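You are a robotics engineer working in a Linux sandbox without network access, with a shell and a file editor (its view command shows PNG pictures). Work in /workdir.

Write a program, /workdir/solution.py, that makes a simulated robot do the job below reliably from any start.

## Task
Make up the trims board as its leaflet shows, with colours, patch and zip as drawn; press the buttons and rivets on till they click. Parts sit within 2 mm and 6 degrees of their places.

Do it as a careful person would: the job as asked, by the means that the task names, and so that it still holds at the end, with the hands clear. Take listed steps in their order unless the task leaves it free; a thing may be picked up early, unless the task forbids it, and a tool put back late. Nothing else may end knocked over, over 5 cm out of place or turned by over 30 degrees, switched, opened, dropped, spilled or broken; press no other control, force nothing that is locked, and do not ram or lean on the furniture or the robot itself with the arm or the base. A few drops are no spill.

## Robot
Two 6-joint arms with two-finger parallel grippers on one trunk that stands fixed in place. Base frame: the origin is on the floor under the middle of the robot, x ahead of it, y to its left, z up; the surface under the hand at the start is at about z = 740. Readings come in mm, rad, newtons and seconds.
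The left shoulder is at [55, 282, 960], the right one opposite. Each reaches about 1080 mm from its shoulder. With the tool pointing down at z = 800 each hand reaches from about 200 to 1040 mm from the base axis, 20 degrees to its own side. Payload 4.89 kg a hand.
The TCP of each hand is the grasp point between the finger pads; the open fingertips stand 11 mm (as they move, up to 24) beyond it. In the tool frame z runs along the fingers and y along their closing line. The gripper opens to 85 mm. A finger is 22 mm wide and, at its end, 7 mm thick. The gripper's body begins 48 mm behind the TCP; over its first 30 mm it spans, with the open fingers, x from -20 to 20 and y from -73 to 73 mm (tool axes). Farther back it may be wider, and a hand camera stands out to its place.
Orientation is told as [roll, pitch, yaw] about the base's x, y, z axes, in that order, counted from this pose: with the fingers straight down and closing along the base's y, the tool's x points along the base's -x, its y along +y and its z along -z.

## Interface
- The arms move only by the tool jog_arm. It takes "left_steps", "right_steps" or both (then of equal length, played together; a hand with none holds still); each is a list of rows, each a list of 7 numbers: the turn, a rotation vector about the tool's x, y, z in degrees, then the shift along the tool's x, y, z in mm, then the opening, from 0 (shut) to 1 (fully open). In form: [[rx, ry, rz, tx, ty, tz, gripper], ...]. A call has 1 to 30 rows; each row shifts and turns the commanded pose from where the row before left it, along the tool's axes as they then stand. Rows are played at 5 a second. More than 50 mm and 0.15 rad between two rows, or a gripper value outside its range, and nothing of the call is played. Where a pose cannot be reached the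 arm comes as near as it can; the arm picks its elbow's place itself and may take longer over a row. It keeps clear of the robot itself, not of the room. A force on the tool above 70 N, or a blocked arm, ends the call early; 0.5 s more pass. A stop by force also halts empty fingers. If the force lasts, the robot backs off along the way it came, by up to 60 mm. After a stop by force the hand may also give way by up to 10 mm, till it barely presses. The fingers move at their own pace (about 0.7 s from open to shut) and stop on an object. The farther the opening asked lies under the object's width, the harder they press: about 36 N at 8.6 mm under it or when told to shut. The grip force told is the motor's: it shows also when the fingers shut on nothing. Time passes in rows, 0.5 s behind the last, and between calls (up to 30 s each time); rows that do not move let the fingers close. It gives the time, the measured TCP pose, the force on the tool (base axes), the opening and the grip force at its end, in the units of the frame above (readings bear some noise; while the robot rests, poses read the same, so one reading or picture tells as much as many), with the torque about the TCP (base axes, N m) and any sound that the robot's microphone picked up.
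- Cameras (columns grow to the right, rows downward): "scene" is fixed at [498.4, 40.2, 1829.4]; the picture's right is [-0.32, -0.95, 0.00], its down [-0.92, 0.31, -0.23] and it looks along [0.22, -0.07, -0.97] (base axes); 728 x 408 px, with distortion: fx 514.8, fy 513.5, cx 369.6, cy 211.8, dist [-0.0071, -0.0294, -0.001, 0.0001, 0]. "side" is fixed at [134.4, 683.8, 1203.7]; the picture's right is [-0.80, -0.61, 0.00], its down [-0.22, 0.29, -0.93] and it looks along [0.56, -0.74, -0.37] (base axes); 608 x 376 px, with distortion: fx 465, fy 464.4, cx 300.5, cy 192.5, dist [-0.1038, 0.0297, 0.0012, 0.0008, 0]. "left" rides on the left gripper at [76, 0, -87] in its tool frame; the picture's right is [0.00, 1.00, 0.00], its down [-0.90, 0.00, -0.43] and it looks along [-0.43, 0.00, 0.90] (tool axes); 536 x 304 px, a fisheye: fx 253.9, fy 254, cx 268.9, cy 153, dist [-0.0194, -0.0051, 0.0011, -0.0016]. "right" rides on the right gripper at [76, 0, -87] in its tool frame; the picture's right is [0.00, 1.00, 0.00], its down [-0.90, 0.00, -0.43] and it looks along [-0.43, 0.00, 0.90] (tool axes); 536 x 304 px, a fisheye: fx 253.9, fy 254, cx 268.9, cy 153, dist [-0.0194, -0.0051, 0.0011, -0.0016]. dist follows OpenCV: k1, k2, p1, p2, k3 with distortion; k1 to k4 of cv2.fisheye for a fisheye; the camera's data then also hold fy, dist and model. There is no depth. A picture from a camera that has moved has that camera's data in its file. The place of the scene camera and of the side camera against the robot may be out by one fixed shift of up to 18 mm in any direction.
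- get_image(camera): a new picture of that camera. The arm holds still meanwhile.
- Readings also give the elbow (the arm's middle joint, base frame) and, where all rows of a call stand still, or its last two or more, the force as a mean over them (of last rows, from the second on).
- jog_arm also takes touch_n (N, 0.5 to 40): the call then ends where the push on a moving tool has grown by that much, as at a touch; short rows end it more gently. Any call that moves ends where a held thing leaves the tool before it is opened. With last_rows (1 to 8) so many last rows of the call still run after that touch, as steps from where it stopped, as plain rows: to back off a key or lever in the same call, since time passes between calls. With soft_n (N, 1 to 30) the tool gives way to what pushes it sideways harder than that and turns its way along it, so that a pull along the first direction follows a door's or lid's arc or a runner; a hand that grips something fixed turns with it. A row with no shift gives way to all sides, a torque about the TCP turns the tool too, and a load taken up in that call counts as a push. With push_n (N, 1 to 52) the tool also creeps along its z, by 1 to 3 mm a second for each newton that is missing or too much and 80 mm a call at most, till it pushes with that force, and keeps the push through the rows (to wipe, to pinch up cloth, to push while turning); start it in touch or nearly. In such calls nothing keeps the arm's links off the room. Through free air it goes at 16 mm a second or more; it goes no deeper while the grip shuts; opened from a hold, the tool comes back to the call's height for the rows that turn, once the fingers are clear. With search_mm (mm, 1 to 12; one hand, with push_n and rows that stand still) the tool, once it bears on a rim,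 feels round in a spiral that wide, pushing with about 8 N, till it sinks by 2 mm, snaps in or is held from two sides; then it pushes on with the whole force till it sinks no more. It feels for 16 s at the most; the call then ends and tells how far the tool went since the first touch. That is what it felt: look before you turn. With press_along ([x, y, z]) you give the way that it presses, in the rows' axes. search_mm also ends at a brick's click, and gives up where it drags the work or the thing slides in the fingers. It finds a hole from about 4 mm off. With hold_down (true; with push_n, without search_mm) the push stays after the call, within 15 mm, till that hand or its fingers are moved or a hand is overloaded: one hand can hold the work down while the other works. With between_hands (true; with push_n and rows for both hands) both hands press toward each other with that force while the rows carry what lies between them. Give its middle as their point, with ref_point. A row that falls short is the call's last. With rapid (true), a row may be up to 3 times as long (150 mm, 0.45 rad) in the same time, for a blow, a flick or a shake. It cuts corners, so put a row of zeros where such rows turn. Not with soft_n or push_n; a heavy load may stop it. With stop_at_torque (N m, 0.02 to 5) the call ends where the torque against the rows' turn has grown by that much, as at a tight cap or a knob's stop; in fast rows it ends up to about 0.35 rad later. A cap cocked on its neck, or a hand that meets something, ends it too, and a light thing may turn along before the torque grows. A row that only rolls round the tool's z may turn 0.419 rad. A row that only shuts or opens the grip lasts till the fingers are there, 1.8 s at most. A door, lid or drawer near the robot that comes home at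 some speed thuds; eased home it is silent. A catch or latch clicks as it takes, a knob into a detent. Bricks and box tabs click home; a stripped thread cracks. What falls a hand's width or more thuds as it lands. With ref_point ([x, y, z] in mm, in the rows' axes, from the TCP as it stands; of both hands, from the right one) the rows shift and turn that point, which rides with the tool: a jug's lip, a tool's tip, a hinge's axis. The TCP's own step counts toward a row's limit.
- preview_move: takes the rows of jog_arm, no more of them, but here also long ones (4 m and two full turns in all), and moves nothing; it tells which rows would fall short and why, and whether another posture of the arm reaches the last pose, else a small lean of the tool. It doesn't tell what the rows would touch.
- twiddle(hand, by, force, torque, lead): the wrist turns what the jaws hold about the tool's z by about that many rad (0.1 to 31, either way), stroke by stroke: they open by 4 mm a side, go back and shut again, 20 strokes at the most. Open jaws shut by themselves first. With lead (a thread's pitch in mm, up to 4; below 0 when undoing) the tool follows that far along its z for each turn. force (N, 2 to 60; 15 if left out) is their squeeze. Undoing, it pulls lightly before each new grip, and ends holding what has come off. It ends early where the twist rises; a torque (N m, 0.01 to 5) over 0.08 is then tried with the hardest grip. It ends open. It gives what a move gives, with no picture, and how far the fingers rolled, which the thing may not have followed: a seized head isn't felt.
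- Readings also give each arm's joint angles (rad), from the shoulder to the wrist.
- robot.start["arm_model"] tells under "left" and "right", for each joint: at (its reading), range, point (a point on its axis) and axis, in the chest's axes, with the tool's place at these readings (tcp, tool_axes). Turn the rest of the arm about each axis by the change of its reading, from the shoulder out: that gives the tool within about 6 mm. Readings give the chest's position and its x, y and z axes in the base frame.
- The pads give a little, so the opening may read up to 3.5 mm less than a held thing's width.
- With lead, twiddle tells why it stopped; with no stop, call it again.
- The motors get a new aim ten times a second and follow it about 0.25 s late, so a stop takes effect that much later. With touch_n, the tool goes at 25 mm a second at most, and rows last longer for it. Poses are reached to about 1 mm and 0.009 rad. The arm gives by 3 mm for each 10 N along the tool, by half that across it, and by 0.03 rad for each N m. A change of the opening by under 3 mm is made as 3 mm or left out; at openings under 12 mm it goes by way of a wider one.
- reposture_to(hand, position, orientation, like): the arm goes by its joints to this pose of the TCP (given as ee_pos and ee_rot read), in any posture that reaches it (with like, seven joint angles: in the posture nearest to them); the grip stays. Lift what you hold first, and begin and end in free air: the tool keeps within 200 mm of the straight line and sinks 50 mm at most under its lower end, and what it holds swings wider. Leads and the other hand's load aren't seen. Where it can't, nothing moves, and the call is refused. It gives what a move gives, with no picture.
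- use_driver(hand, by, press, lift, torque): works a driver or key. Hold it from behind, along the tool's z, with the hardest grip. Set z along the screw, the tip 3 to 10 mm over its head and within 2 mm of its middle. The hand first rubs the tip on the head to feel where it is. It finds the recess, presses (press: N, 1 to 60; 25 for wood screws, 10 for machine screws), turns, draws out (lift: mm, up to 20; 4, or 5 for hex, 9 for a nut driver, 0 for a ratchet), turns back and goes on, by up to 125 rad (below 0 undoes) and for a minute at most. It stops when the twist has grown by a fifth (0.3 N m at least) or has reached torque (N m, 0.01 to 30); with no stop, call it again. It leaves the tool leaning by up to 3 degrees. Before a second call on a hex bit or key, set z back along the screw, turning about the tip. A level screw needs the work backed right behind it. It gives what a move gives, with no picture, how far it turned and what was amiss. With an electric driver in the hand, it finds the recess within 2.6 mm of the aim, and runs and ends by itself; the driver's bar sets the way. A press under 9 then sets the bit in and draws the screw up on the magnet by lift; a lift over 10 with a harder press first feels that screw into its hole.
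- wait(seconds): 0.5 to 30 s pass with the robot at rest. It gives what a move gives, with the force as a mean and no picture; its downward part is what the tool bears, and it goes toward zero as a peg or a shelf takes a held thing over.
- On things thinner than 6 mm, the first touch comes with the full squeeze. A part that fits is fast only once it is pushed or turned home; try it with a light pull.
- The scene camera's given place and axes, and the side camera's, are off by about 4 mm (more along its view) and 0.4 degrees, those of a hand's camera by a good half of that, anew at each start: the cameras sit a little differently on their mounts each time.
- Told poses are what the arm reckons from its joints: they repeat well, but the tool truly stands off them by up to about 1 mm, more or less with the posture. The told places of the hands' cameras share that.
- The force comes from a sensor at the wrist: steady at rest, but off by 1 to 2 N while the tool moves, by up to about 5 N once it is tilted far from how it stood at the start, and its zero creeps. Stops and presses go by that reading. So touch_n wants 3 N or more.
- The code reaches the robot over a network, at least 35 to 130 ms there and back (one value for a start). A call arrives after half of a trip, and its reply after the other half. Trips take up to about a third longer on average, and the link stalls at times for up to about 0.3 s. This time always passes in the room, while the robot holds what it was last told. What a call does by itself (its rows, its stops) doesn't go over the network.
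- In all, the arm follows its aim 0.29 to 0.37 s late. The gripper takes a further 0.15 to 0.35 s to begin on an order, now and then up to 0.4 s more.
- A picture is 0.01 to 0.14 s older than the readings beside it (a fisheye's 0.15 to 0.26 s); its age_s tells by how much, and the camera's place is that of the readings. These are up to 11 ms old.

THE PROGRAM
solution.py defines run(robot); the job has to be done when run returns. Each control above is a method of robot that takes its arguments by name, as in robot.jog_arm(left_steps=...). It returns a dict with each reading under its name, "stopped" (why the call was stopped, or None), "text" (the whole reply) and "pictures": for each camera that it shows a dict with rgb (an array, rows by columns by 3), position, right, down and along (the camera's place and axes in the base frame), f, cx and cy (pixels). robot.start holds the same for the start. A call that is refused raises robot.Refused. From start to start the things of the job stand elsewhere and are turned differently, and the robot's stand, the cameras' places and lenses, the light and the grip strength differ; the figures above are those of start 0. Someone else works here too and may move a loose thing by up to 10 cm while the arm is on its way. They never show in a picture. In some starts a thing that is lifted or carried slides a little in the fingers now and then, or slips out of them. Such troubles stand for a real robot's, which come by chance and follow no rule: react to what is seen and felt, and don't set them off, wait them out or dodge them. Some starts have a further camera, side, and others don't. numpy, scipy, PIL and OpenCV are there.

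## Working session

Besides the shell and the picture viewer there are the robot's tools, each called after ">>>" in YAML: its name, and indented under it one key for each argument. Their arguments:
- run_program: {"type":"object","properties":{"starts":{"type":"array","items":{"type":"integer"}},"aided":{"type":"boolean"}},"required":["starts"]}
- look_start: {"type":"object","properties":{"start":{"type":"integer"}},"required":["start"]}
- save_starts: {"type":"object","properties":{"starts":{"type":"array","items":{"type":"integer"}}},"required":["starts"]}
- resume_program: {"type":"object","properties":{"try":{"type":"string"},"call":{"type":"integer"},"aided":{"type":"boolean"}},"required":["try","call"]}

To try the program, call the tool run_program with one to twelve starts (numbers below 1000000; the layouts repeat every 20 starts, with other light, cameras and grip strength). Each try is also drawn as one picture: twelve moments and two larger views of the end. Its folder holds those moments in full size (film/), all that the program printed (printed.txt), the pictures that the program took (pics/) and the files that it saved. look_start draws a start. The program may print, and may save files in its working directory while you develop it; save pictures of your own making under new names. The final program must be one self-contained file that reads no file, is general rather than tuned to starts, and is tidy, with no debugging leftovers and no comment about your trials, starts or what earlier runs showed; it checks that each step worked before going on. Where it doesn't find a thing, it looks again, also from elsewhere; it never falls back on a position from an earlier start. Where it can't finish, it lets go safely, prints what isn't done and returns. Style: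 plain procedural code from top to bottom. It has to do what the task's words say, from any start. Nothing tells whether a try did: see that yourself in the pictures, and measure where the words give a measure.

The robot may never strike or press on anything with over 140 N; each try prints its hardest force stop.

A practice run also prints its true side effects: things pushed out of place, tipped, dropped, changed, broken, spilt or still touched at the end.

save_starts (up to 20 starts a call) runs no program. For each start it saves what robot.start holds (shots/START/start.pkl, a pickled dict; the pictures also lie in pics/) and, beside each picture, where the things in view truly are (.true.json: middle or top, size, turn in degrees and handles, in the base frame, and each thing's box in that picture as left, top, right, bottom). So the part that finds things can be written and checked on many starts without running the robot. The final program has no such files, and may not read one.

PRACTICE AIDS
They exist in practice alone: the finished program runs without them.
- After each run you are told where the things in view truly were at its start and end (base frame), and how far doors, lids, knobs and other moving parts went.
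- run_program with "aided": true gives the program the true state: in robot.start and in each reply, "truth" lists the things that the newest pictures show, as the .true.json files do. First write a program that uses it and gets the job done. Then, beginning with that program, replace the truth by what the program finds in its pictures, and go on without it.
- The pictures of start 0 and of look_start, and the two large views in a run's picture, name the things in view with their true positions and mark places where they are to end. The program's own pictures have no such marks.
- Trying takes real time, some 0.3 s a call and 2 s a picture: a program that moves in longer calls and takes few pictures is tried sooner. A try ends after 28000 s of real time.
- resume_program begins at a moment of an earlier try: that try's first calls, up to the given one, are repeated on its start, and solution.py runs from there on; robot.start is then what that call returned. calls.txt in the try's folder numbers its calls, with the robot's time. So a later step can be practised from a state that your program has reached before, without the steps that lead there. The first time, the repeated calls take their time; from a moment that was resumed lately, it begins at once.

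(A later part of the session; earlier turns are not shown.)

```bash
cd /workdir && ls && cat src/a_head.py && cat src/b_vision.py
```

```text
ba.pkl
ba.py
ba2.py
ba3.pkl
ba3.py
ba3d.pkl
build.py
cal.pkl
harness.py
mont.py
o0.txt
o1.txt
off.py
pics
runs
shots
sol.py
solution.py
src
start0
t.py
t1.py
t2.py
t3.py
t4.py
t5.py
t6.py
truth.py
v
vis.py
x1.py
xlib.py
"""Make up the trims board: zip, patch, rivets, buttons, spools, in the leaflet's order.

Lengths are in mm, angles in degrees, forces in N. A pose is a 4 x 4 matrix in the base frame.
"""
import itertools

import cv2
import numpy as np
from numpy.linalg import inv, norm
from scipy.ndimage import map_coordinates
from scipy.spatial.transform import Rotation
from scipy.special import erf

# ---------------------------------------------------------------- the things of the job

TABLE = 740.0
TRAY = TABLE + 8        # top of the two wooden boards that the parts come on
BOARD = TABLE + 14      # top of the trims board

# The leaflet, step by step: kind, colour, and the middle of the part in the board's frame.
# That frame lies in the middle of the board's top, with the label toward +x, +y.
LEAFLET = {
    'zip': ('zip', 'cream', (-40, -2, 1.5)),
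    'patch': ('patch', 'tan', (87, -45, 1.5)),
    'first rivet': ('rivet', 'copper', (61, -45, 6.5)),
    'second rivet': ('rivet', 'copper', (113, -45, 6.5)),
    'gold button': ('button', 'yellow', (-105, -58, 5)),
    'silver button': ('button', 'silver', (-63, -58, 5)),
    'black button': ('button', 'black', (-21, -58, 5)),
    'red button': ('button', 'red', (21, -58, 5)),
    'yellow spool': ('spool', 'yellow', (-98, 57, 27.5)),
    'white spool': ('spool', 'white', (-40, 57, 27.5)),
    'green spool': ('spool', 'green', (18, 57, 27.5)),
}
KIND = {'board': 'board', **{name: step[0] for name, step in LEAFLET.items()}}
COLOUR = {'board': 'blue', **{name: step[1] for name, step in LEAFLET.items()}}
HALF = {'zip': (80, 16, 1.5), 'patch': (36, 25, 1.5), 'rivet': (7, 7, 3.5),
        'button': (10, 10, 5), 'spool': (16, 16, 27.5)}
HOLDER = {'zip': TRAY + 9, 'patch': TRAY + 9, 'rivet': TRAY + 8, 'button': TRAY + 8, 'spool': TRAY}
HEAD = {'rivet': (0.7, 1.7), 'button': (0.8, 2.7)}      # the head's rim, counted down from its top
# How far above its place a part meets its pin, and how far above it the fingers let it go.
ENTRY = {'zip': (9, 2), 'patch': (6.3, 2), 'rivet': (3.3, 1), 'button': (5.3, 1.2), 'spool': (27, 0)}

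# What stands up from the board: x, y, radius, height.
PINS = ([(x, 57, 2.7, 27) for x in (-98, -40, 18)] + [(x, -2, 2, 9) for x in (-112, 32)]
        + [(x, -58, 1.1, 5.3) for x in (-105, -63, -21, 21)] + [(x, -45, 1.1, 6.3) for x in (61, 113)])

# Colours as ranges of log(red / green), log(blue / green) and log brightness, all counted
# from the table's colour, and how softly the ranges end.
TONES = {
    'table': ((-0.02, -0.02, -0.7), (0.02, 0.02, 0.6), 0.03),
    'wood': ((0.16, -0.42, -0.8), (0.28, -0.26, 0.6), 0.06),
    'dark': ((-1.00, -1.00, -3.0), (1.00, 1.00, -0.3), 0.10),
    'blue': ((-0.35, 0.18, -1.6), (-0.06, 0.60, 0.4), 0.08),
    'cream': ((0.03, -0.20, -0.4), (0.11, -0.09, 1.5), 0.05),
    'white': ((0.03, -0.16, -0.5), (0.09, -0.05, 1.5), 0.03),
    'silver': ((0.01, -0.12, -0.4), (0.08, -0.01, 1.5), 0.07),
    'black': ((-0.04, -0.12, -3.0), (0.12, 0.04, -0.6), 0.08),
    'tan': ((0.27, -0.50, -0.8), (0.36, -0.41, 0.6), 0.05),
    'copper': ((0.45, -0.75, -1.5), (0.90, -0.38, 0.8), 0.10),
    'red': ((0.50, -0.25, -1.5), (1.60, 0.10, 0.8), 0.14),
    'yellow': ((0.05, -1.80, -1.5), (0.38, -0.68, 1.0), 0.12),
    'green': ((-1.20, -0.80, -1.8), (-0.30, -0.25, 0.6), 0.14),
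}
GROUND = ('table', 'wood', 'blue', 'tan')

# ---------------------------------------------------------------- the robot

SIDE = {'left': 1, 'right': -1}
FULL_GAP = 85.0
CLEAR = TABLE + 85      # hand and load travel above this, over everything on the table
DOWN = np.diag([-1.0, 1.0, -1.0, 1.0])      # the tool with its fingers straight down

hands = {}      # for each hand: commanded pose and opening, readings, camera corrections
places = {}     # where each thing was seen last
fitted = set()  # the parts that are on the board
room = {}       # the robot, and the area of the table to search


class Trouble(Exception):
    """A step did not work out."""


# ---------------------------------------------------------------- geometry

def pose_at(position=(0, 0, 0), turn=(0, 0, 0)):
    pose = np.eye(4)
    pose[:3, :3] = Rotation.from_rotvec(turn, degrees=True).as_matrix()
    pose[:3, 3] = position
    return pose


def nudged(pose, shift=(0, 0, 0), turn=(0, 0, 0)):
    """The pose shifted, and turned about its own origin, along the base axes."""
    result = pose_at(turn=turn) @ pose
    result[:3, 3] = pose[:3, 3] + shift
    return result


def at_height(pose, z):
    return nudged(pose, (0, 0, z - pose[2, 3]))


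def turn_between(first, second):
    return Rotation.from_matrix(second[:3, :3] @ first[:3, :3].T).as_rotvec(degrees=True)


def transform(pose, points):
    return np.asarray(points) @ pose[:3, :3].T + pose[:3, 3]


def grid(xs, ys, zs):
    return np.stack(np.meshgrid(xs, ys, zs, indexing='ij'), -1).reshape(-1, 3).astype(float)


def circle(radius, z, count=12):
    """Points round a circle, and their outward normals."""
    angle = np.arange(count) * 2 * np.pi / count
    normals = np.c_[np.cos(angle), np.sin(angle), 0 * angle]
    return normals * radius + (0, 0, z), normals


def rectangle(x0, x1, y0, y1, z, count=10):
    """Points round a rectangle, and their outward normals."""
    along = np.linspace(0.1, 0.9, count)
    xs, ys = x0 + (x1 - x0) * along, y0 + (y1 - y0) * along
    points = np.r_[grid(x0, ys, z), grid(x1, ys, z), grid(xs, y0, z), grid(xs, y1, z)]
    return points, np.repeat([(-1.0, 0, 0), (1, 0, 0), (0, -1, 0), (0, 1, 0)], count, axis=0)


def corners_of(name, pose):
    return transform(pose, grid(*np.outer(HALF[KIND[name]], (-1, 1))))


def is_lying(pose):
    return abs(pose[2, 2]) < 0.5


def fingertip(gap):
    """How far the fingertips stand beyond the TCP at this opening."""
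    return np.interp(gap, (0, 13, 21, 34, 47, 59, 72, 85), (23.6, 24, 24, 22.8, 21.2, 19.1, 15.7, 10.6))


# ---------------------------------------------------------------- pictures

def camera_pose(picture):
    pose = pose_at(picture['position'])
    pose[:3, :3] = Rotation.from_matrix(np.c_[picture['right'], picture['down'], picture['along']]).as_matrix()
    return pose


def project(view, points):
    """Pixels of points that are given in the frame of a hand's fisheye camera."""
    off_axis = np.hypot(points[..., 0], points[..., 1]) + 1e-9
    angle = np.arctan2(off_axis, points[..., 2])
    scale = angle * np.polyval([*view['dist'][::-1], 1], np.minimum(angle, 1.4) ** 2) / off_axis
    return points[..., :2] * scale[..., None] * (view['f'], view['fy']) + (view['cx'], view['cy'])


def sample(image, pixels):
    return map_coordinates(image, [pixels[..., 1], pixels[..., 0]], order=1, mode='nearest')


def masked(view, solids):
    """The view without the pixels that some convex solids, given by their corners, hide."""
    hidden = np.zeros(view['clear'].shape, np.uint8)
    for corners in solids:
        inside = np.linspace(corners[:, None], corners[None, :], 5).reshape(-1, 3)
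        pixels = project(view, transform(inv(view['camera']), inside))
        cv2.fillConvexPoly(hidden, cv2.convexHull(pixels.astype(np.int32)), 1)
    return dict(view, clear=view['clear'] * (1 - cv2.dilate(hidden, np.ones((7, 7), np.uint8))))


def finger_solids(tool, gap):
    pad, tip = gap / 2, fingertip(gap)
    finger = (11, ((pad, tip), (pad + 7, tip), (pad + 14, tip - 40), (pad, tip - 40)))
    knuckle = (20, ((pad + 3, tip - 36), (pad + 30, tip - 36), (pad + 38, tip - 45),
                    (75, -65), (75, -80), (5, -75), (5, -55)))
    return [transform(tool, [(x, side * y, z) for x in (-width, width) for y, z in profile])
            for side in (1, -1) for width, profile in (finger, knuckle)]


def tones_of(rgb):
    logs = np.log(rgb + 12)
    return np.stack([logs[..., 0] - logs[..., 1], logs[..., 2] - logs[..., 1], np.log(rgb.mean(-1) + 12)], -1)


def table_colour(picture):
    """The camera's colour cast: the commonest greyish colour in front of the robot."""
    points = grid(np.arange(450, 800, 7), np.arange(-350, 350, 7), TABLE)
    pixels = project(picture, transform(inv(camera_pose(picture)), points))
    smooth = cv2.GaussianBlur(picture['rgb'].astype(float), (0, 0), 1.5)
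    colours = np.stack([sample(smooth[..., channel], pixels) for channel in range(3)], -1)
    colours = colours[colours[:, 1] > 0.6 * np.median(colours[:, 1])]
    hues, middle = tones_of(colours)[:, :2], np.zeros(2)
    for spread in (0.4, 0.25, 0.15, 0.08):
        distance = norm(hues - middle, axis=1)
        near = distance < max(spread, np.percentile(distance, 10))
        middle = np.median(hues[near], axis=0)
    colour = np.median(colours[near], axis=0)
    return colour / colour[1]


def prepare(hand, picture):
    """A view: the picture with its camera's corrected pose, its tones and its clear pixels."""
    state = hands[hand]
    view = dict(picture, camera=camera_pose(picture) @ state['mount'], tool=state['pose'], maps={})
    rows, columns = np.indices(picture['rgb'].shape[:2])
    view['clear'] = 1.0 * (np.hypot(columns - view['cx'], rows - view['cy']) < view['f'])
    view['clear'][:3] = view['clear'][-3:] = 0
    smooth = cv2.GaussianBlur(picture['rgb'].astype(float), (0, 0), 0.7)
    view['balanced'] = smooth / state['cast']
    view['light'] = cv2.GaussianBlur((picture['rgb'] / state['cast'] / 255) ** 2.2, (0, 0), 0.7)
    tones = tones_of(view['balanced'])
    tones[smooth.min(-1) > 232, :2] = (0.06, -0.1)      # overexposed pixels count as off-white
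    brightness = tones[..., 2] + 0.34 * (tones[..., 1] > 0.15)
    view = masked(view, finger_solids(state['pose'], state['gap']))
    tones[..., 2] -= np.percentile(brightness[view['clear'] > 0], 60)
    return dict(view, tones=tones)


def likeness(view, colour):
    """For each pixel, from 0 to 1, how like that colour it is."""
    if colour not in view['maps']:
        ranges = [TONES[each] for each in (GROUND if colour == 'ground' else [colour])]
        misses = [(view['tones'] - np.clip(view['tones'], low, high)) / soft for low, high, soft in ranges]
        view['maps'][colour] = np.exp(-(np.square(misses) @ (1, 1, 0.1)).min(0))
    return view['maps'][colour]


# ---------------------------------------------------------------- finding things by colour

def table_area(views):
    """Two corners of the part of the table that lies before the leaflets, or None."""
    xs, ys = np.arange(450, 1150, 2), np.arange(-800, 801, 10)
    rising = compared = bare = seen = 0
    for view in views:
        pixels = project(view, transform(inv(view['camera']), grid(xs, ys, TABLE))).reshape(len(xs), -1, 2)
        light, clear = sample(view['tones'][..., 2], pixels), sample(view['clear'], pixels)
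        paper = sample(likeness(view, 'white'), pixels) * (light > 0)
        both = clear[6:] * clear[:-6] * (abs(ys) < 350)
        rising = rising + (both * paper[6:] * np.clip((light[6:] - light[:-6]) / 0.2, 0, 1)).sum(1)
        compared = compared + both.sum(1)
        bare, seen = bare + clear * sample(likeness(view, 'table'), pixels), seen + clear
    step = rising / np.maximum(compared, 30)
    foot = xs[4 + np.argmax(step > 0.7 * step.max())]
    across = ys[bare[xs < foot].sum(0) > 0.4 * seen[xs < foot].sum(0) + 5]
    if step.max() < 0.25 or len(across) < 5:
        return None
    return np.array([(foot - 480, across.min()), (foot, across.max())], float)


def marks(name, lying=False):
    """What tells a thing: groups of (colour, share of the points that show it, points).

    A share of 0 stands for points that must not show it. The first group looks alike at any yaw.
    """
    kind, colour = KIND[name], COLOUR[name]
    if kind == 'board':
        return [('blue', 1, np.r_[circle(40, 0)[0], circle(80, 0)[0]]),
                ('blue', 1, rectangle(-125, 125, -85, 85, 0, 4)[0]),
                ('blue', 0, rectangle(-138, 138, -98, 98, -5, 4)[0]),
                ('white', 1, rectangle(57, 119, 27, 75, 0, 2)[0])]
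    if kind == 'zip':
        return [('red', 1, circle(2, 6, 4)[0] + (-39, 0, 0)),
                ('blue', 0.9, grid((-20, 5, 30, 58), (-9, 9), 2)),
                ('cream', 0.9, grid((-76, -69, 69, 76), (-10, 10), 1.5))]
    if kind == 'patch':
        return [('red', 0.8, circle(1, 1.5, 4)[0] + (0, -17, 0)),
                ('red', 1, grid(np.linspace(-27, 27, 8), -17, 1.5)),
                ('red', 0, rectangle(-34, 34, -24, -10, 1.5, 3)[0]),
                ('tan', 0.9, grid((-32, -16, 0, 16, 32), (-7, 4, 21), 1.5))]
    if kind == 'spool' and lying:
        around = np.r_[grid(0, (-23, 23), (-18, 0, 18)), grid(0, (-9, 9), (-38, 38))]
        return [(colour, 1, np.r_[grid(0, (-9, 9), (-9, 9)), grid(0, 0, (-12, 0, 12))]),
                (colour, 1, grid(0, (-11, 0, 11), (-15, 15))),
                (colour, 1, grid(-15, 0, (-19, 0, 19))),
                (colour, 0, around), ('ground', 0.8, around)]
    if kind == 'spool':
        return [('cream', 1, np.r_[circle(8, 27.5, 6)[0], circle(13, 27.5)[0]]),
                ('cream', 0, circle(20, 27.5)[0]),
                ('dark', 0.7, circle(1, 27.5, 4)[0]),
                (colour, 0.4, np.r_[circle(9, -22, 4)[0], circle(9, -10, 4)[0]])]
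    radius, _, top = HALF[kind]
    around = circle(radius + 5, top - 1)[0]
    return [(colour, 1, np.r_[circle(0.3 * radius, top, 4)[0], circle(0.7 * radius, top - 1, 8)[0]]),
            (colour, 0, around), ('ground', 0.9, around)]


def match(views, groups, poses):
    """For each of many poses, from 0 to 1, how well the views show those marks there."""
    score = np.ones(len(poses))
    for colour, share, points in groups:
        spots = points @ poses[:, :3, :3].transpose(0, 2, 1) + poses[:, None, :3, 3]
        shown = seen = 0
        for view in views:
            rays = transform(inv(view['camera']), spots)
            pixels = project(view, rays)
            weight = sample(view['clear'], pixels) * np.clip((600 - norm(rays, axis=2)) / 150, 0.05, 1)
            shown = shown + (weight * sample(likeness(view, colour), pixels)).mean(1)
            seen = seen + weight.mean(1)
        shown = shown / np.maximum(seen, 0.1)
        score *= np.minimum(shown / share, 1) if share else (1 - shown) ** 2
    return score


def spread_about(pose, anchor, spots, yaws):
    """Copies of the pose with its anchor point on each spot, turned by each yaw."""
    poses = np.tile([pose_at(turn=(0, 0, yaw)) @ pose for yaw in yaws], (len(spots), 1, 1))
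    poses[:, :2, 3] = np.repeat(spots[:, :2], len(yaws), axis=0) - poses[:, :2, :3] @ anchor
    return poses


def resting_poses(name):
    """The heights and attitudes in which a thing can be at rest."""
    kind = KIND[name]
    if kind == 'board':
        return [pose_at((0, 0, BOARD))]
    poses = [pose_at((0, 0, z + HALF[kind][2])) for z in dict.fromkeys((HOLDER[kind], TRAY, TABLE, BOARD))]
    if kind == 'spool':
        poses += [pose_at((0, 0, z + 15.3), (0, 90, 0)) for z in (TABLE, TRAY, BOARD)]
    return poses


def search(views, name, rest, low, high, taken=()):
    """The best place for a thing that rests so, between two corners: (score, pose)."""
    kind, groups = KIND[name], marks(name, is_lying(rest))
    anchor = groups[0][2].mean(0)
    step = 8.0 if kind == 'board' else 3.0
    turn = 0 if kind in HEAD or kind == 'spool' and not is_lying(rest) else 15 if kind == 'spool' else 6
    spots = grid(np.arange(low[0], high[0], step), np.arange(low[1], high[1], step), 0)
    for centre, radius in taken:
        spots = spots[norm(spots[:, :2] - centre, axis=1) > radius]
    if not len(spots):
        return 0.0, rest
    colour, share, points = groups[0]
    for probe in (points[:1], points):
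        first = match(views, [(colour, share, probe)], spread_about(rest, anchor, spots, [0]))
        spots = spots[np.argsort(-first)[:1 + np.sum(first > 0.3 * first.max())]]
    spots = spots[:300] if turn else spots
    poses = spread_about(rest, anchor, spots, np.arange(0, 360, turn) if turn else [0])
    for shrink in (0.7, 0.5, 0.35, 0.2, 0):
        scores = match(views, groups, poses)
        best = poses[scores.argmax()]
        offsets = shrink * np.array([0, -1, 1, -2, 2])
        poses = spread_about(best, np.zeros(3), best[:3, 3] + grid(step * offsets, step * offsets, 0),
                             turn * offsets if turn else [0])
    return scores.max(), best


# ---------------------------------------------------------------- measuring things by their edges

def silhouette(rim, bottom, top, eye):
    """The stretches of a prism's two rims that bound it as seen from the eye."""
    points, normals = rim
    facing = ((eye - points) * normals).sum(1) > 0
    upper, lower = facing != (eye[2] > top), facing != (eye[2] < bottom)
    return (np.r_[points[upper] + (0, 0, top), points[lower] + (0, 0, bottom)],
            np.r_[normals[upper], normals[lower]])


def outline(kind, eye):
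    """The edges of a thing as seen from the eye, in its own frame: points and directions."""
    if kind == 'board':
        rims = [rectangle(52, 124, 22, 80, 0.2, 12),
                silhouette(rectangle(-130, 130, -90, 90, 0, 12), -13.5, -1.7, eye)]
    elif kind == 'zip':
        rims = [rectangle(-64, 64, -13, 13, 2.3), silhouette(rectangle(-80, 80, -16, 16, 0, 14), -1.5, 1.5, eye)]
    elif kind == 'patch':
        rims = [rectangle(-30, 30, -20, -14, 1.6, 6), silhouette(rectangle(-36, 36, -25, 25, 0, 14), -1.5, 1.5, eye)]
    elif kind == 'spool':
        rims = [silhouette(circle(16, 0, 48), -27.5, 27.5, eye)]
        if abs(eye[2]) - 27.5 > 0.6 * norm(eye[:2]):
            rims.append(circle(3.5, np.copysign(27.5, eye[2])))
    else:
        radius, _, top = HALF[kind]
        rims = [silhouette(circle(radius, 0, 48), top - HEAD[kind][1], top - HEAD[kind][0], eye)]
    points, normals = (np.concatenate(column) for column in zip(*rims))
    directions = np.cross((0, 0, 1), normals)
    if kind == 'spool' and norm(eye[:2]) > 45:
        angles = np.arctan2(eye[1], eye[0]) + np.array([-1, 1]) * np.arccos(15 / norm(eye[:2]))
        flanks = np.concatenate([grid(15 * np.cos(a), 15 * np.sin(a), np.linspace(-17, 17, 8)) for a in angles])
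        points, directions = np.r_[points, flanks], np.r_[directions, np.tile((0, 0, 1), (len(flanks), 1))]
    return points, directions


def find_edges(view, name, to_camera, reach):
    """Where the outline's points show, within reach pixels: (points, pixels, normals, found)."""
    points, directions = outline(KIND[name], inv(to_camera)[:3, 3])
    pixels = project(view, transform(to_camera, points))
    along = project(view, transform(to_camera, points + 0.1 * directions)) - pixels
    normals = along[:, ::-1] * (1, -1) / norm(along, axis=1)[:, None]
    offsets = np.arange(-reach - 1.5, reach + 1.6, 0.5)
    lines = pixels[:, None] + offsets[:, None] * normals[:, None]
    profile = np.stack([sample(view['light'][..., channel], lines) for channel in range(3)], -1)
    profile /= 2.2 * (profile.mean(1, keepdims=True) + 0.02)
    profile = profile @ np.array([(1, -1, 0), (0, -1, 1), (0.15, 0.15, 0.15)]).T
    slope, offsets = norm(profile[:, 4:] - profile[:, :-4], axis=2), offsets[2:-2]
    peaks = (slope[:, 1:-1] >= slope[:, :-2]) & (slope[:, 1:-1] > slope[:, 2:])
    rating = peaks * slope[:, 1:-1] * np.exp(-0.5 * (offsets[1:-1] / reach) ** 2)
    row, best = np.arange(len(points)), rating.argmax(1) + 1
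    offset = offsets[best] + 0.5 * vertex(slope[row, best - 1], slope[row, best], slope[row, best + 1])
    edge = pixels + offset[:, None] * normals
    seen = sample(view['clear'], pixels) * sample(view['clear'], edge) > 0.99
    return points[seen], edge[seen], normals[seen], 1.0 * (rating.max(1) > 0.035)[seen]


def vertex(before, peak, after):
    """Where a parabola through three equally spaced values has its top."""
    return np.clip(0.5 * (before - after) / np.minimum(before - 2 * peak + after, -1e-9), -1, 1)


def find_pins(view, to_camera, reach):
    """Where the board's bare pegs, pins and tacks show, each as two edges at right angles."""
    blueness = np.maximum(view['balanced'][..., 2] - view['balanced'][..., 0], -10).astype(np.float32)
    covered = [LEAFLET[name][2] + HALF[KIND[name]] for name in fitted]
    found = []
    for x, y, radius, height in PINS:
        axis = grid(x, y, (0, height / 2, height))
        ends = project(view, transform(to_camera, axis))
        if sample(view['clear'], ends).min() < 1 or any(abs(x - c[0]) < c[3] and y == c[1] for c in covered):
            continue
        width = radius * view['f'] / norm(transform(to_camera, axis[1]))
        shaft = ends[2] - ends[0]
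        size = int(abs(shaft).max() / 2 + width + 6)
        spots = np.stack(np.meshgrid(*[np.arange(-size, size + 1)] * 2), -1) + ends[1].round() - ends[0]
        distance = norm(spots - np.clip(spots @ shaft / (shaft @ shaft + 1e-9), 0, 1)[..., None] * shaft, axis=2)
        shape, window = erf((width - distance) / 1.7) + erf((width + distance) / 1.7), distance < width + 4
        shape = (0.5 * (shape[window].mean() - shape) * window).astype(np.float32)
        area = cv2.getRectSubPix(blueness, (2 * (size + reach) + 1,) * 2, tuple(ends[1].round()))
        fit = cv2.matchTemplate(area, shape, cv2.TM_CCORR) / (shape ** 2).sum()
        row, column = np.unravel_index(fit.argmax(), fit.shape)
        if 0 < min(row, column) and max(row, column) < 2 * reach and fit.max() > 15:
            shift = column + vertex(*fit[row, column - 1:column + 2]), row + vertex(*fit[row - 1:row + 2, column])
            found.append((axis[[1, 1]], np.tile(ends[1] + shift - reach, (2, 1)), np.eye(2), np.full(2, 6.0)))
    return found


def measure(views, name, pose, slack, reaches=(5, 3, 2), mount_slack=(0,) * 6):
    """Lay a thing's outline on the edges in the views.

    slack tells how far the pose may be off (shift and turn along the base axes), mount_slack
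    the same of the camera on its hand. Gives the pose, the share of the outline that lies on
    an edge, and the camera's correction.
    """
    scale = np.r_[slack, mount_slack]

    def to_camera(view, change):
        step = change * scale
        return inv(view['camera'] @ pose_at(step[6:9], step[9:])) @ nudged(pose, step[:3], step[3:6])

    def misses(change):
        return np.concatenate([((project(view, transform(to_camera(view, change), points)) - pixels) * normals).sum(1)
                               for view, (points, pixels, normals, _) in zip(views, edges)])

    change, free = np.zeros(12), np.flatnonzero(scale)
    for reach in reaches:
        edges = []
        for view in views:
            found = [find_edges(view, name, to_camera(view, change), reach)]
            if name == 'board':
                found += find_pins(view, to_camera(view, change), reach)
            edges.append([np.concatenate(column) for column in zip(*found)])
        trust = np.concatenate([found[3] for found in edges])
        if len(trust) < 8:
            return pose, 0.0, np.eye(4)
        for tolerance in np.linspace(reach, 0.25 * reach, 5):
            miss = misses(change)
            slopes = np.stack([misses(change + 0.01 * np.eye(12)[i]) - miss for i in free], 1) / 0.01
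            weighted = slopes.T * trust / (1 + (miss / tolerance) ** 2) ** 2
            change[free] -= np.linalg.solve(weighted @ slopes + np.eye(len(free)), weighted @ miss + change[free])
    step = change * scale
    share = np.mean((trust > 0) & (abs(misses(change)) < 1.2))
    return nudged(pose, step[:3], step[3:6]), share, pose_at(step[6:9], step[9:])


def level_slack(name, pose, shift=3, rise=0):
    """The slack of a thing that rests on something level."""
    return shift, shift, rise, 0, 0, 8 if KIND[name] in ('board', 'zip', 'patch') or is_lying(pose) else 0


def settle(views, name, pose):
    """Measure a resting thing, and tell from that what it rests on: (pose, share)."""
    views = sorted(views, key=lambda view: norm(view['camera'][:3, 3] - pose[:3, 3]))[:3]
    pose = measure(views, name, pose, level_slack(name, pose, 5, 6), (6, 4, 3))[0]
    heights = [rest[2, 3] for rest in resting_poses(name) if is_lying(rest) == is_lying(pose)]
    height = min(heights, key=lambda z: abs(z - pose[2, 3]) - 2 * (z == heights[0]))
    return measure(views, name, at_height(pose, height), level_slack(name, pose), (4, 2))[:2]


def find(views, name, low, high):
    """The likeliest pose of a thing between two corners, or None if nothing there is like it."""
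    taken = [(pose[:2, 3], HALF[KIND[other]][1] + 4) for other, pose in places.items()
             if other not in ('board', name) and KIND[name] in ('rivet', 'button', 'spool') and other != 'patch']
    if COLOUR[name] in ('white', 'silver'):
        taken.append((transform(places['board'], (88, 51, 0))[:2], 45))
    best_rating, best = 0.4, None
    for rest in resting_poses(name):
        score, pose = search(views, name, rest, low, high, taken)
        if score > 0.25:
            pose, share = settle(views, name, pose)
            rating = min(score, 0.7) ** 0.5 * share
            if rating > best_rating:
                best_rating, best = rating, pose
        if best_rating > 0.7:
            break
    return best
```

```bash
cd /workdir && cat src/c_motion.py
```

```text
# ---------------------------------------------------------------- moving the arms

def note_readings(reply):
    for hand, state in hands.items():
        turn = Rotation.from_euler('xyz', reply[hand + '_ee_rot']).as_rotvec(degrees=True)
        state['pose'] = pose_at(reply[hand + '_ee_pos'], turn) @ DOWN
        state['gap'] = reply[hand + '_finger_gap']
        state['force'] = np.array(reply[hand + '_wrist_force'], float)


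def arm_posture(hand, pose):
    """The arm's heading for a pose of the tool, and how much of its reach is left there."""
    wrist = pose[:3, 3] - 242 * pose[:3, 2] - hands[hand]['shoulder']
    radius = max(norm(wrist[:2]), 135)
    heading = np.arctan2(wrist[1], wrist[0]) + SIDE[hand] * np.arcsin(134 / radius)
    lean = np.arctan2(pose[:2, 2] @ (np.cos(heading), np.sin(heading)), -pose[2, 2])
    span = np.hypot(np.sqrt(radius ** 2 - 134 ** 2) - 100 * np.cos(lean), wrist[2] - 100 * np.sin(lean))
    return np.degrees(heading), 806 - span


def attitude(hand, pose):
    """The tool's tilt about x and y and its yaw, the last as the wrist can turn to it."""
    axis = np.cross((0, 0, -1), pose[:3, 2])
    tilt = axis / (norm(axis) + 1e-12) * np.degrees(np.arctan2(norm(axis), -pose[2, 2]))
    level = pose_at(turn=-tilt) @ pose @ DOWN
    heading = arm_posture(hand, pose)[0]
    yaw = (np.degrees(np.arctan2(level[1, 0], level[0, 0])) - heading + 180) % 360 - 180 + heading
    return np.array([tilt[0], tilt[1], yaw])


def tool_pose(position, yaw=0, tilt=(0, 0)):
    return pose_at(position, (*tilt, 0)) @ pose_at(turn=(0, 0, yaw)) @ DOWN


def within_reach(hand, pose):
    """The pose, drawn toward the shoulder as far as the arm needs."""
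    while arm_posture(hand, pose)[1] < 0:
        inward = (hands[hand]['shoulder'] - pose[:3, 3]) * (1, 1, 0)
        pose = nudged(pose, 2 * inward / norm(inward))
    return pose


def play(hand, rows, **options):
    reply = room['robot'].jog_arm(**{hand + '_steps': np.array(rows, float).tolist()}, **options)
    note_readings(reply)
    hands[hand]['heard'] += [line for line in reply['text'].splitlines() if line.startswith('heard')]
    return reply


def move(hand, goal, gap=None, step=40, rest=0, touch=None):
    """Go straight to the goal by rows of step mm, then rest. Tells whether a touch ended it."""
    state = hands[hand]
    start = state['aim']
    state['opening'] = state['opening'] if gap is None else gap / FULL_GAP
    ends = [np.r_[pose[:3, 3], attitude(hand, pose)] for pose in (start, goal)]
    way = ends[1] - ends[0]
    count = int(max(norm(way[:3]) / step, (norm(way[3:5]) + abs(way[5])) / 8)) + 1
    path = [start] + [tool_pose(at[:3], at[5], at[3:5]) for at in np.linspace(*ends, count + 1)[1:]] + [goal] * rest
    steps = [inv(before) @ after for before, after in zip(path, path[1:])]
    rows = [[*turn_between(np.eye(4), each), *each[:3, 3], state['opening']] for each in steps]
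    for first in range(0, len(rows), 30):
        reply = play(hand, rows[first:first + 30], **({'touch_n': touch} if touch else {}))
        if reply['stopped'] and touch:
            state['aim'] = nudged(goal, state['pose'][:3, 3] - goal[:3, 3])
            return True
        if reply['stopped'] or 'out of reach' in reply['text']:
            state['aim'] = state['pose']
            raise Trouble(f"the {hand} arm did not get there: {reply['stopped'] or 'out of reach'}")
    state['aim'] = goal
    return False


def hover(hand, goal, gap=None, step=40):
    """Go to a pose in free air, come to rest, and square the aim and the force with the readings."""
    move(hand, goal, gap, step, rest=3)
    state = hands[hand]
    shift, turn = state['pose'][:3, 3] - goal[:3, 3], turn_between(goal, state['pose'])
    share = 0.5 if norm(shift) < 1.5 and norm(turn) < 1 else 1.0
    state['aim'] = nudged(goal, share * shift, share * turn)
    state['zero'] = state['force']


def push(hand):
    """The force on the tool since it last hovered."""
    return hands[hand]['force'] - hands[hand]['zero']


def set_gap(hand, gap):
    move(hand, hands[hand]['aim'], gap, rest=1)


def hand_boxes(gap):
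    """The hand as boxes in the tool frame, (low, high), for its +y half."""
    pad, tip = gap / 2, fingertip(gap)
    return np.array([((-11, pad, tip - 18), (11, pad + 9, tip)),
                     ((-11, pad, tip - 40), (11, pad + 14, tip - 18)),
                     ((-20, pad, -48), (20, pad + 15, tip - 39)),
                     ((-14, pad, -48), (14, pad + 32, tip - 42)),
                     ((-20, 0, -78), (20, pad + 15, -48)),
                     ((-14, 0, -62), (14, min(pad + 38, 73), -48)),
                     ((-14, 0, -78), (14, min(pad + 45, 73), -62)),
                     ((-14, 0, -100), (14, 73, -78)),
                     ((-56, 0, -125), (100, 18, -82)),
                     ((-42, 0, -300), (42, 42, -78))])


def hand_corners(pose, gap):
    corners = np.concatenate([grid(*box.T) for box in hand_boxes(gap)])
    return transform(pose, np.r_[corners, corners * (1, -1, 1)])


def raised(hand, pose):
    """The pose lifted until the hand and its load are clear of everything on the table."""
    points = hand_corners(pose, 20)
    if hands[hand]['load']:
        name, hold = hands[hand]['load']
        points = np.r_[points, corners_of(name, pose @ hold)]
    return within_reach(hand, nudged(pose, (0, 0, max(0, CLEAR - points[:, 2].min()))))


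def travel(hand, goal, gap=None):
    """Go up, across and down to the goal, with the other arm out of the way, and hover there."""
    for other in SIDE:
        if other != hand:
            park(other)
    hands[hand]['parked'] = False
    goal = within_reach(hand, goal)
    for waypoint, opening in ((raised(hand, hands[hand]['aim']), None), (raised(hand, goal), gap)):
        if not np.allclose(waypoint, hands[hand]['aim']) and not np.allclose(waypoint, goal):
            move(hand, waypoint, opening)
    hover(hand, goal, gap)


def park(hand):
    if not hands[hand]['parked']:
        move(hand, raised(hand, hands[hand]['aim']))
        move(hand, tool_pose((470, 480 * SIDE[hand], TABLE + 280)))
        hands[hand]['parked'] = True


def look(hand):
    return prepare(hand, room['robot'].get_image(camera=hand)['pictures'][hand])


# ---------------------------------------------------------------- choosing grasps

def destination(name):
    return places['board'] @ pose_at(LEAFLET[name][2])


def obstacles(but):
    """Points on the board, its pegs and all parts but one."""
    points = [transform(places['board'], grid(x, y, np.arange(height, 0, -6))) for x, y, _, height in PINS[:3]]
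    for name, pose in places.items():
        if name not in (but, 'board'):
            x, y, z = HALF[KIND[name]]
            rings = [circle(x, level, 16) if x == y else rectangle(-x, x, -y, y, level, 12)
                     for level in np.linspace(z, -z, 2 + int(z / 5))]
            points += [transform(pose, ring[0]) for ring in rings]
    return np.concatenate(points)


def awkwardness(hand, tool, gap, points, wanted=9):
    """The cost of having the tool there; infinite if the arm can't, or something is in the way."""
    heading, spare = arm_posture(hand, nudged(tool, (0, 0, 40)))
    if spare < 0:
        return np.inf
    yaw = attitude(hand, tool)[2]
    corners = hand_corners(tool, gap)
    on_board = transform(inv(places['board']), corners)
    if (abs(yaw - heading) > 163 or (corners[:, 0] - 0.48 * (corners[:, 2] - TABLE)).max() > room['area'][1, 0] - 6
            or ((abs(on_board[:, :2]) < (133, 93)).all(1) & (on_board[:, 2] < -2)).any()):
        return np.inf
    local = transform(inv(tool), points)
    local[:, 1] = abs(local[:, 1])
    boxes = hand_boxes(gap)
    clearance = norm(local[:, None] - np.clip(local[:, None], boxes[:, 0], boxes[:, 1]), axis=2).min()
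    return np.inf if clearance < 2 else max(0, wanted - clearance) + abs(yaw) / 90


def holds(name, pose):
    """The ways to hold a part, each as (cost, the part's pose in the tool frame), cheapest first.

    The hand may lean about its closing line; a positive lean lifts the camera's side. The pads
    meet the part so deep behind the fingertips, so far along it and so high above its middle.
    """
    kind = KIND[name]
    if is_lying(pose):
        options = [(abs(lean + 25) / 5 + (7 - depth) / 2 + abs(roll) / 5, lean, depth,
                    pose_at((12, 0, 0), (roll, 0, 0)) @ pose_at(turn=(0, -90, 0)))
                   for lean in (-25, -18) for depth, roll in ((7, 0), (4, 0), (2, 0), (4, 15), (4, -15))]
    else:
        height, depth = {'rivet': (2, 3), 'button': (3, 3.5), 'spool': (20, 14)}.get(kind, (0, 3))
        options = [(abs(along) / 12 + abs(lean) / 6 + min(lean, 0) ** 2 / 60, lean, depth, pose_at((along, 0, -height)))
                   for lean in range(-32, 33, 8) for along in ((0, 16, -16, 31, -31) if kind == 'zip' else (0,))]
    tip = fingertip(2 * HALF[kind][1])
    return [(cost, pose_at((-8 * np.sin(np.radians(lean)), 0, tip - depth), (0, -lean, 0)) @ DOWN @ part)
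            for cost, lean, depth, part in sorted(options, key=lambda option: option[0])]


def open_gap(name):
    return 2 * HALF[KIND[name]][1] + (12 if KIND[name] in HEAD else 9)


def best_spin(hand, name, pose, hold, spins, points, watch=None):
    """The handiest way to have a held part at a pose, turned about the vertical: (cost, spin)."""
    costs = []
    for spin in spins:
        tool = nudged(pose, turn=(0, 0, spin)) @ inv(hold)
        aside = 0 if watch is None else norm(transform(tool, (60, 0, -30))[:2] - watch[:2, 3]) / 30
        costs.append(awkwardness(hand, tool, open_gap(name), points) + aside)
    return min(zip(costs, spins))


def plan_placing(hand, name, hold, flip, points):
    spins = (flip,) if KIND[name] in ('zip', 'patch') else range(0, 360, 10)
    return best_spin(hand, name, nudged(destination(name), (0, 0, 5)), hold, spins, points, places['board'])


def plan(name):
    """The hand, the hold and the turn about the vertical with which to fetch a part."""
    pose, points = places[name], obstacles(name)
    oblong = KIND[name] in ('zip', 'patch')
    if is_lying(pose):
        pose = pose_at(pose[:3, 3], (0, 0, np.degrees(np.arctan2(pose[1, 2], pose[0, 2])))) @ pose_at(turn=(0, -90, 0))
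    best = (np.inf,)
    for hand in sorted(SIDE, key=lambda hand: -SIDE[hand] * pose[1, 3]):
        stretch = norm(pose[:3, 3] - hands[hand]['shoulder']) / 40
        for (cost, hold), flip in itertools.product(holds(name, pose), (0, 180) if oblong else (0,)):
            total = cost + stretch
            if total < best[0]:
                spins = (flip,) if oblong else (0, 180) if is_lying(pose) else range(0, 360, 10)
                picking, spin = best_spin(hand, name, pose, hold, spins, points)
                total += picking
                if total < best[0] and not is_lying(pose):
                    total += plan_placing(hand, name, hold, flip, points)[0]
                if total < best[0]:
                    best = total, hand, hold, flip, nudged(pose, turn=(0, 0, spin)) @ inv(hold)
    if best[0] == np.inf:
        raise Trouble(f'no hand can take the {name} where it is')
    return best[1:]
```

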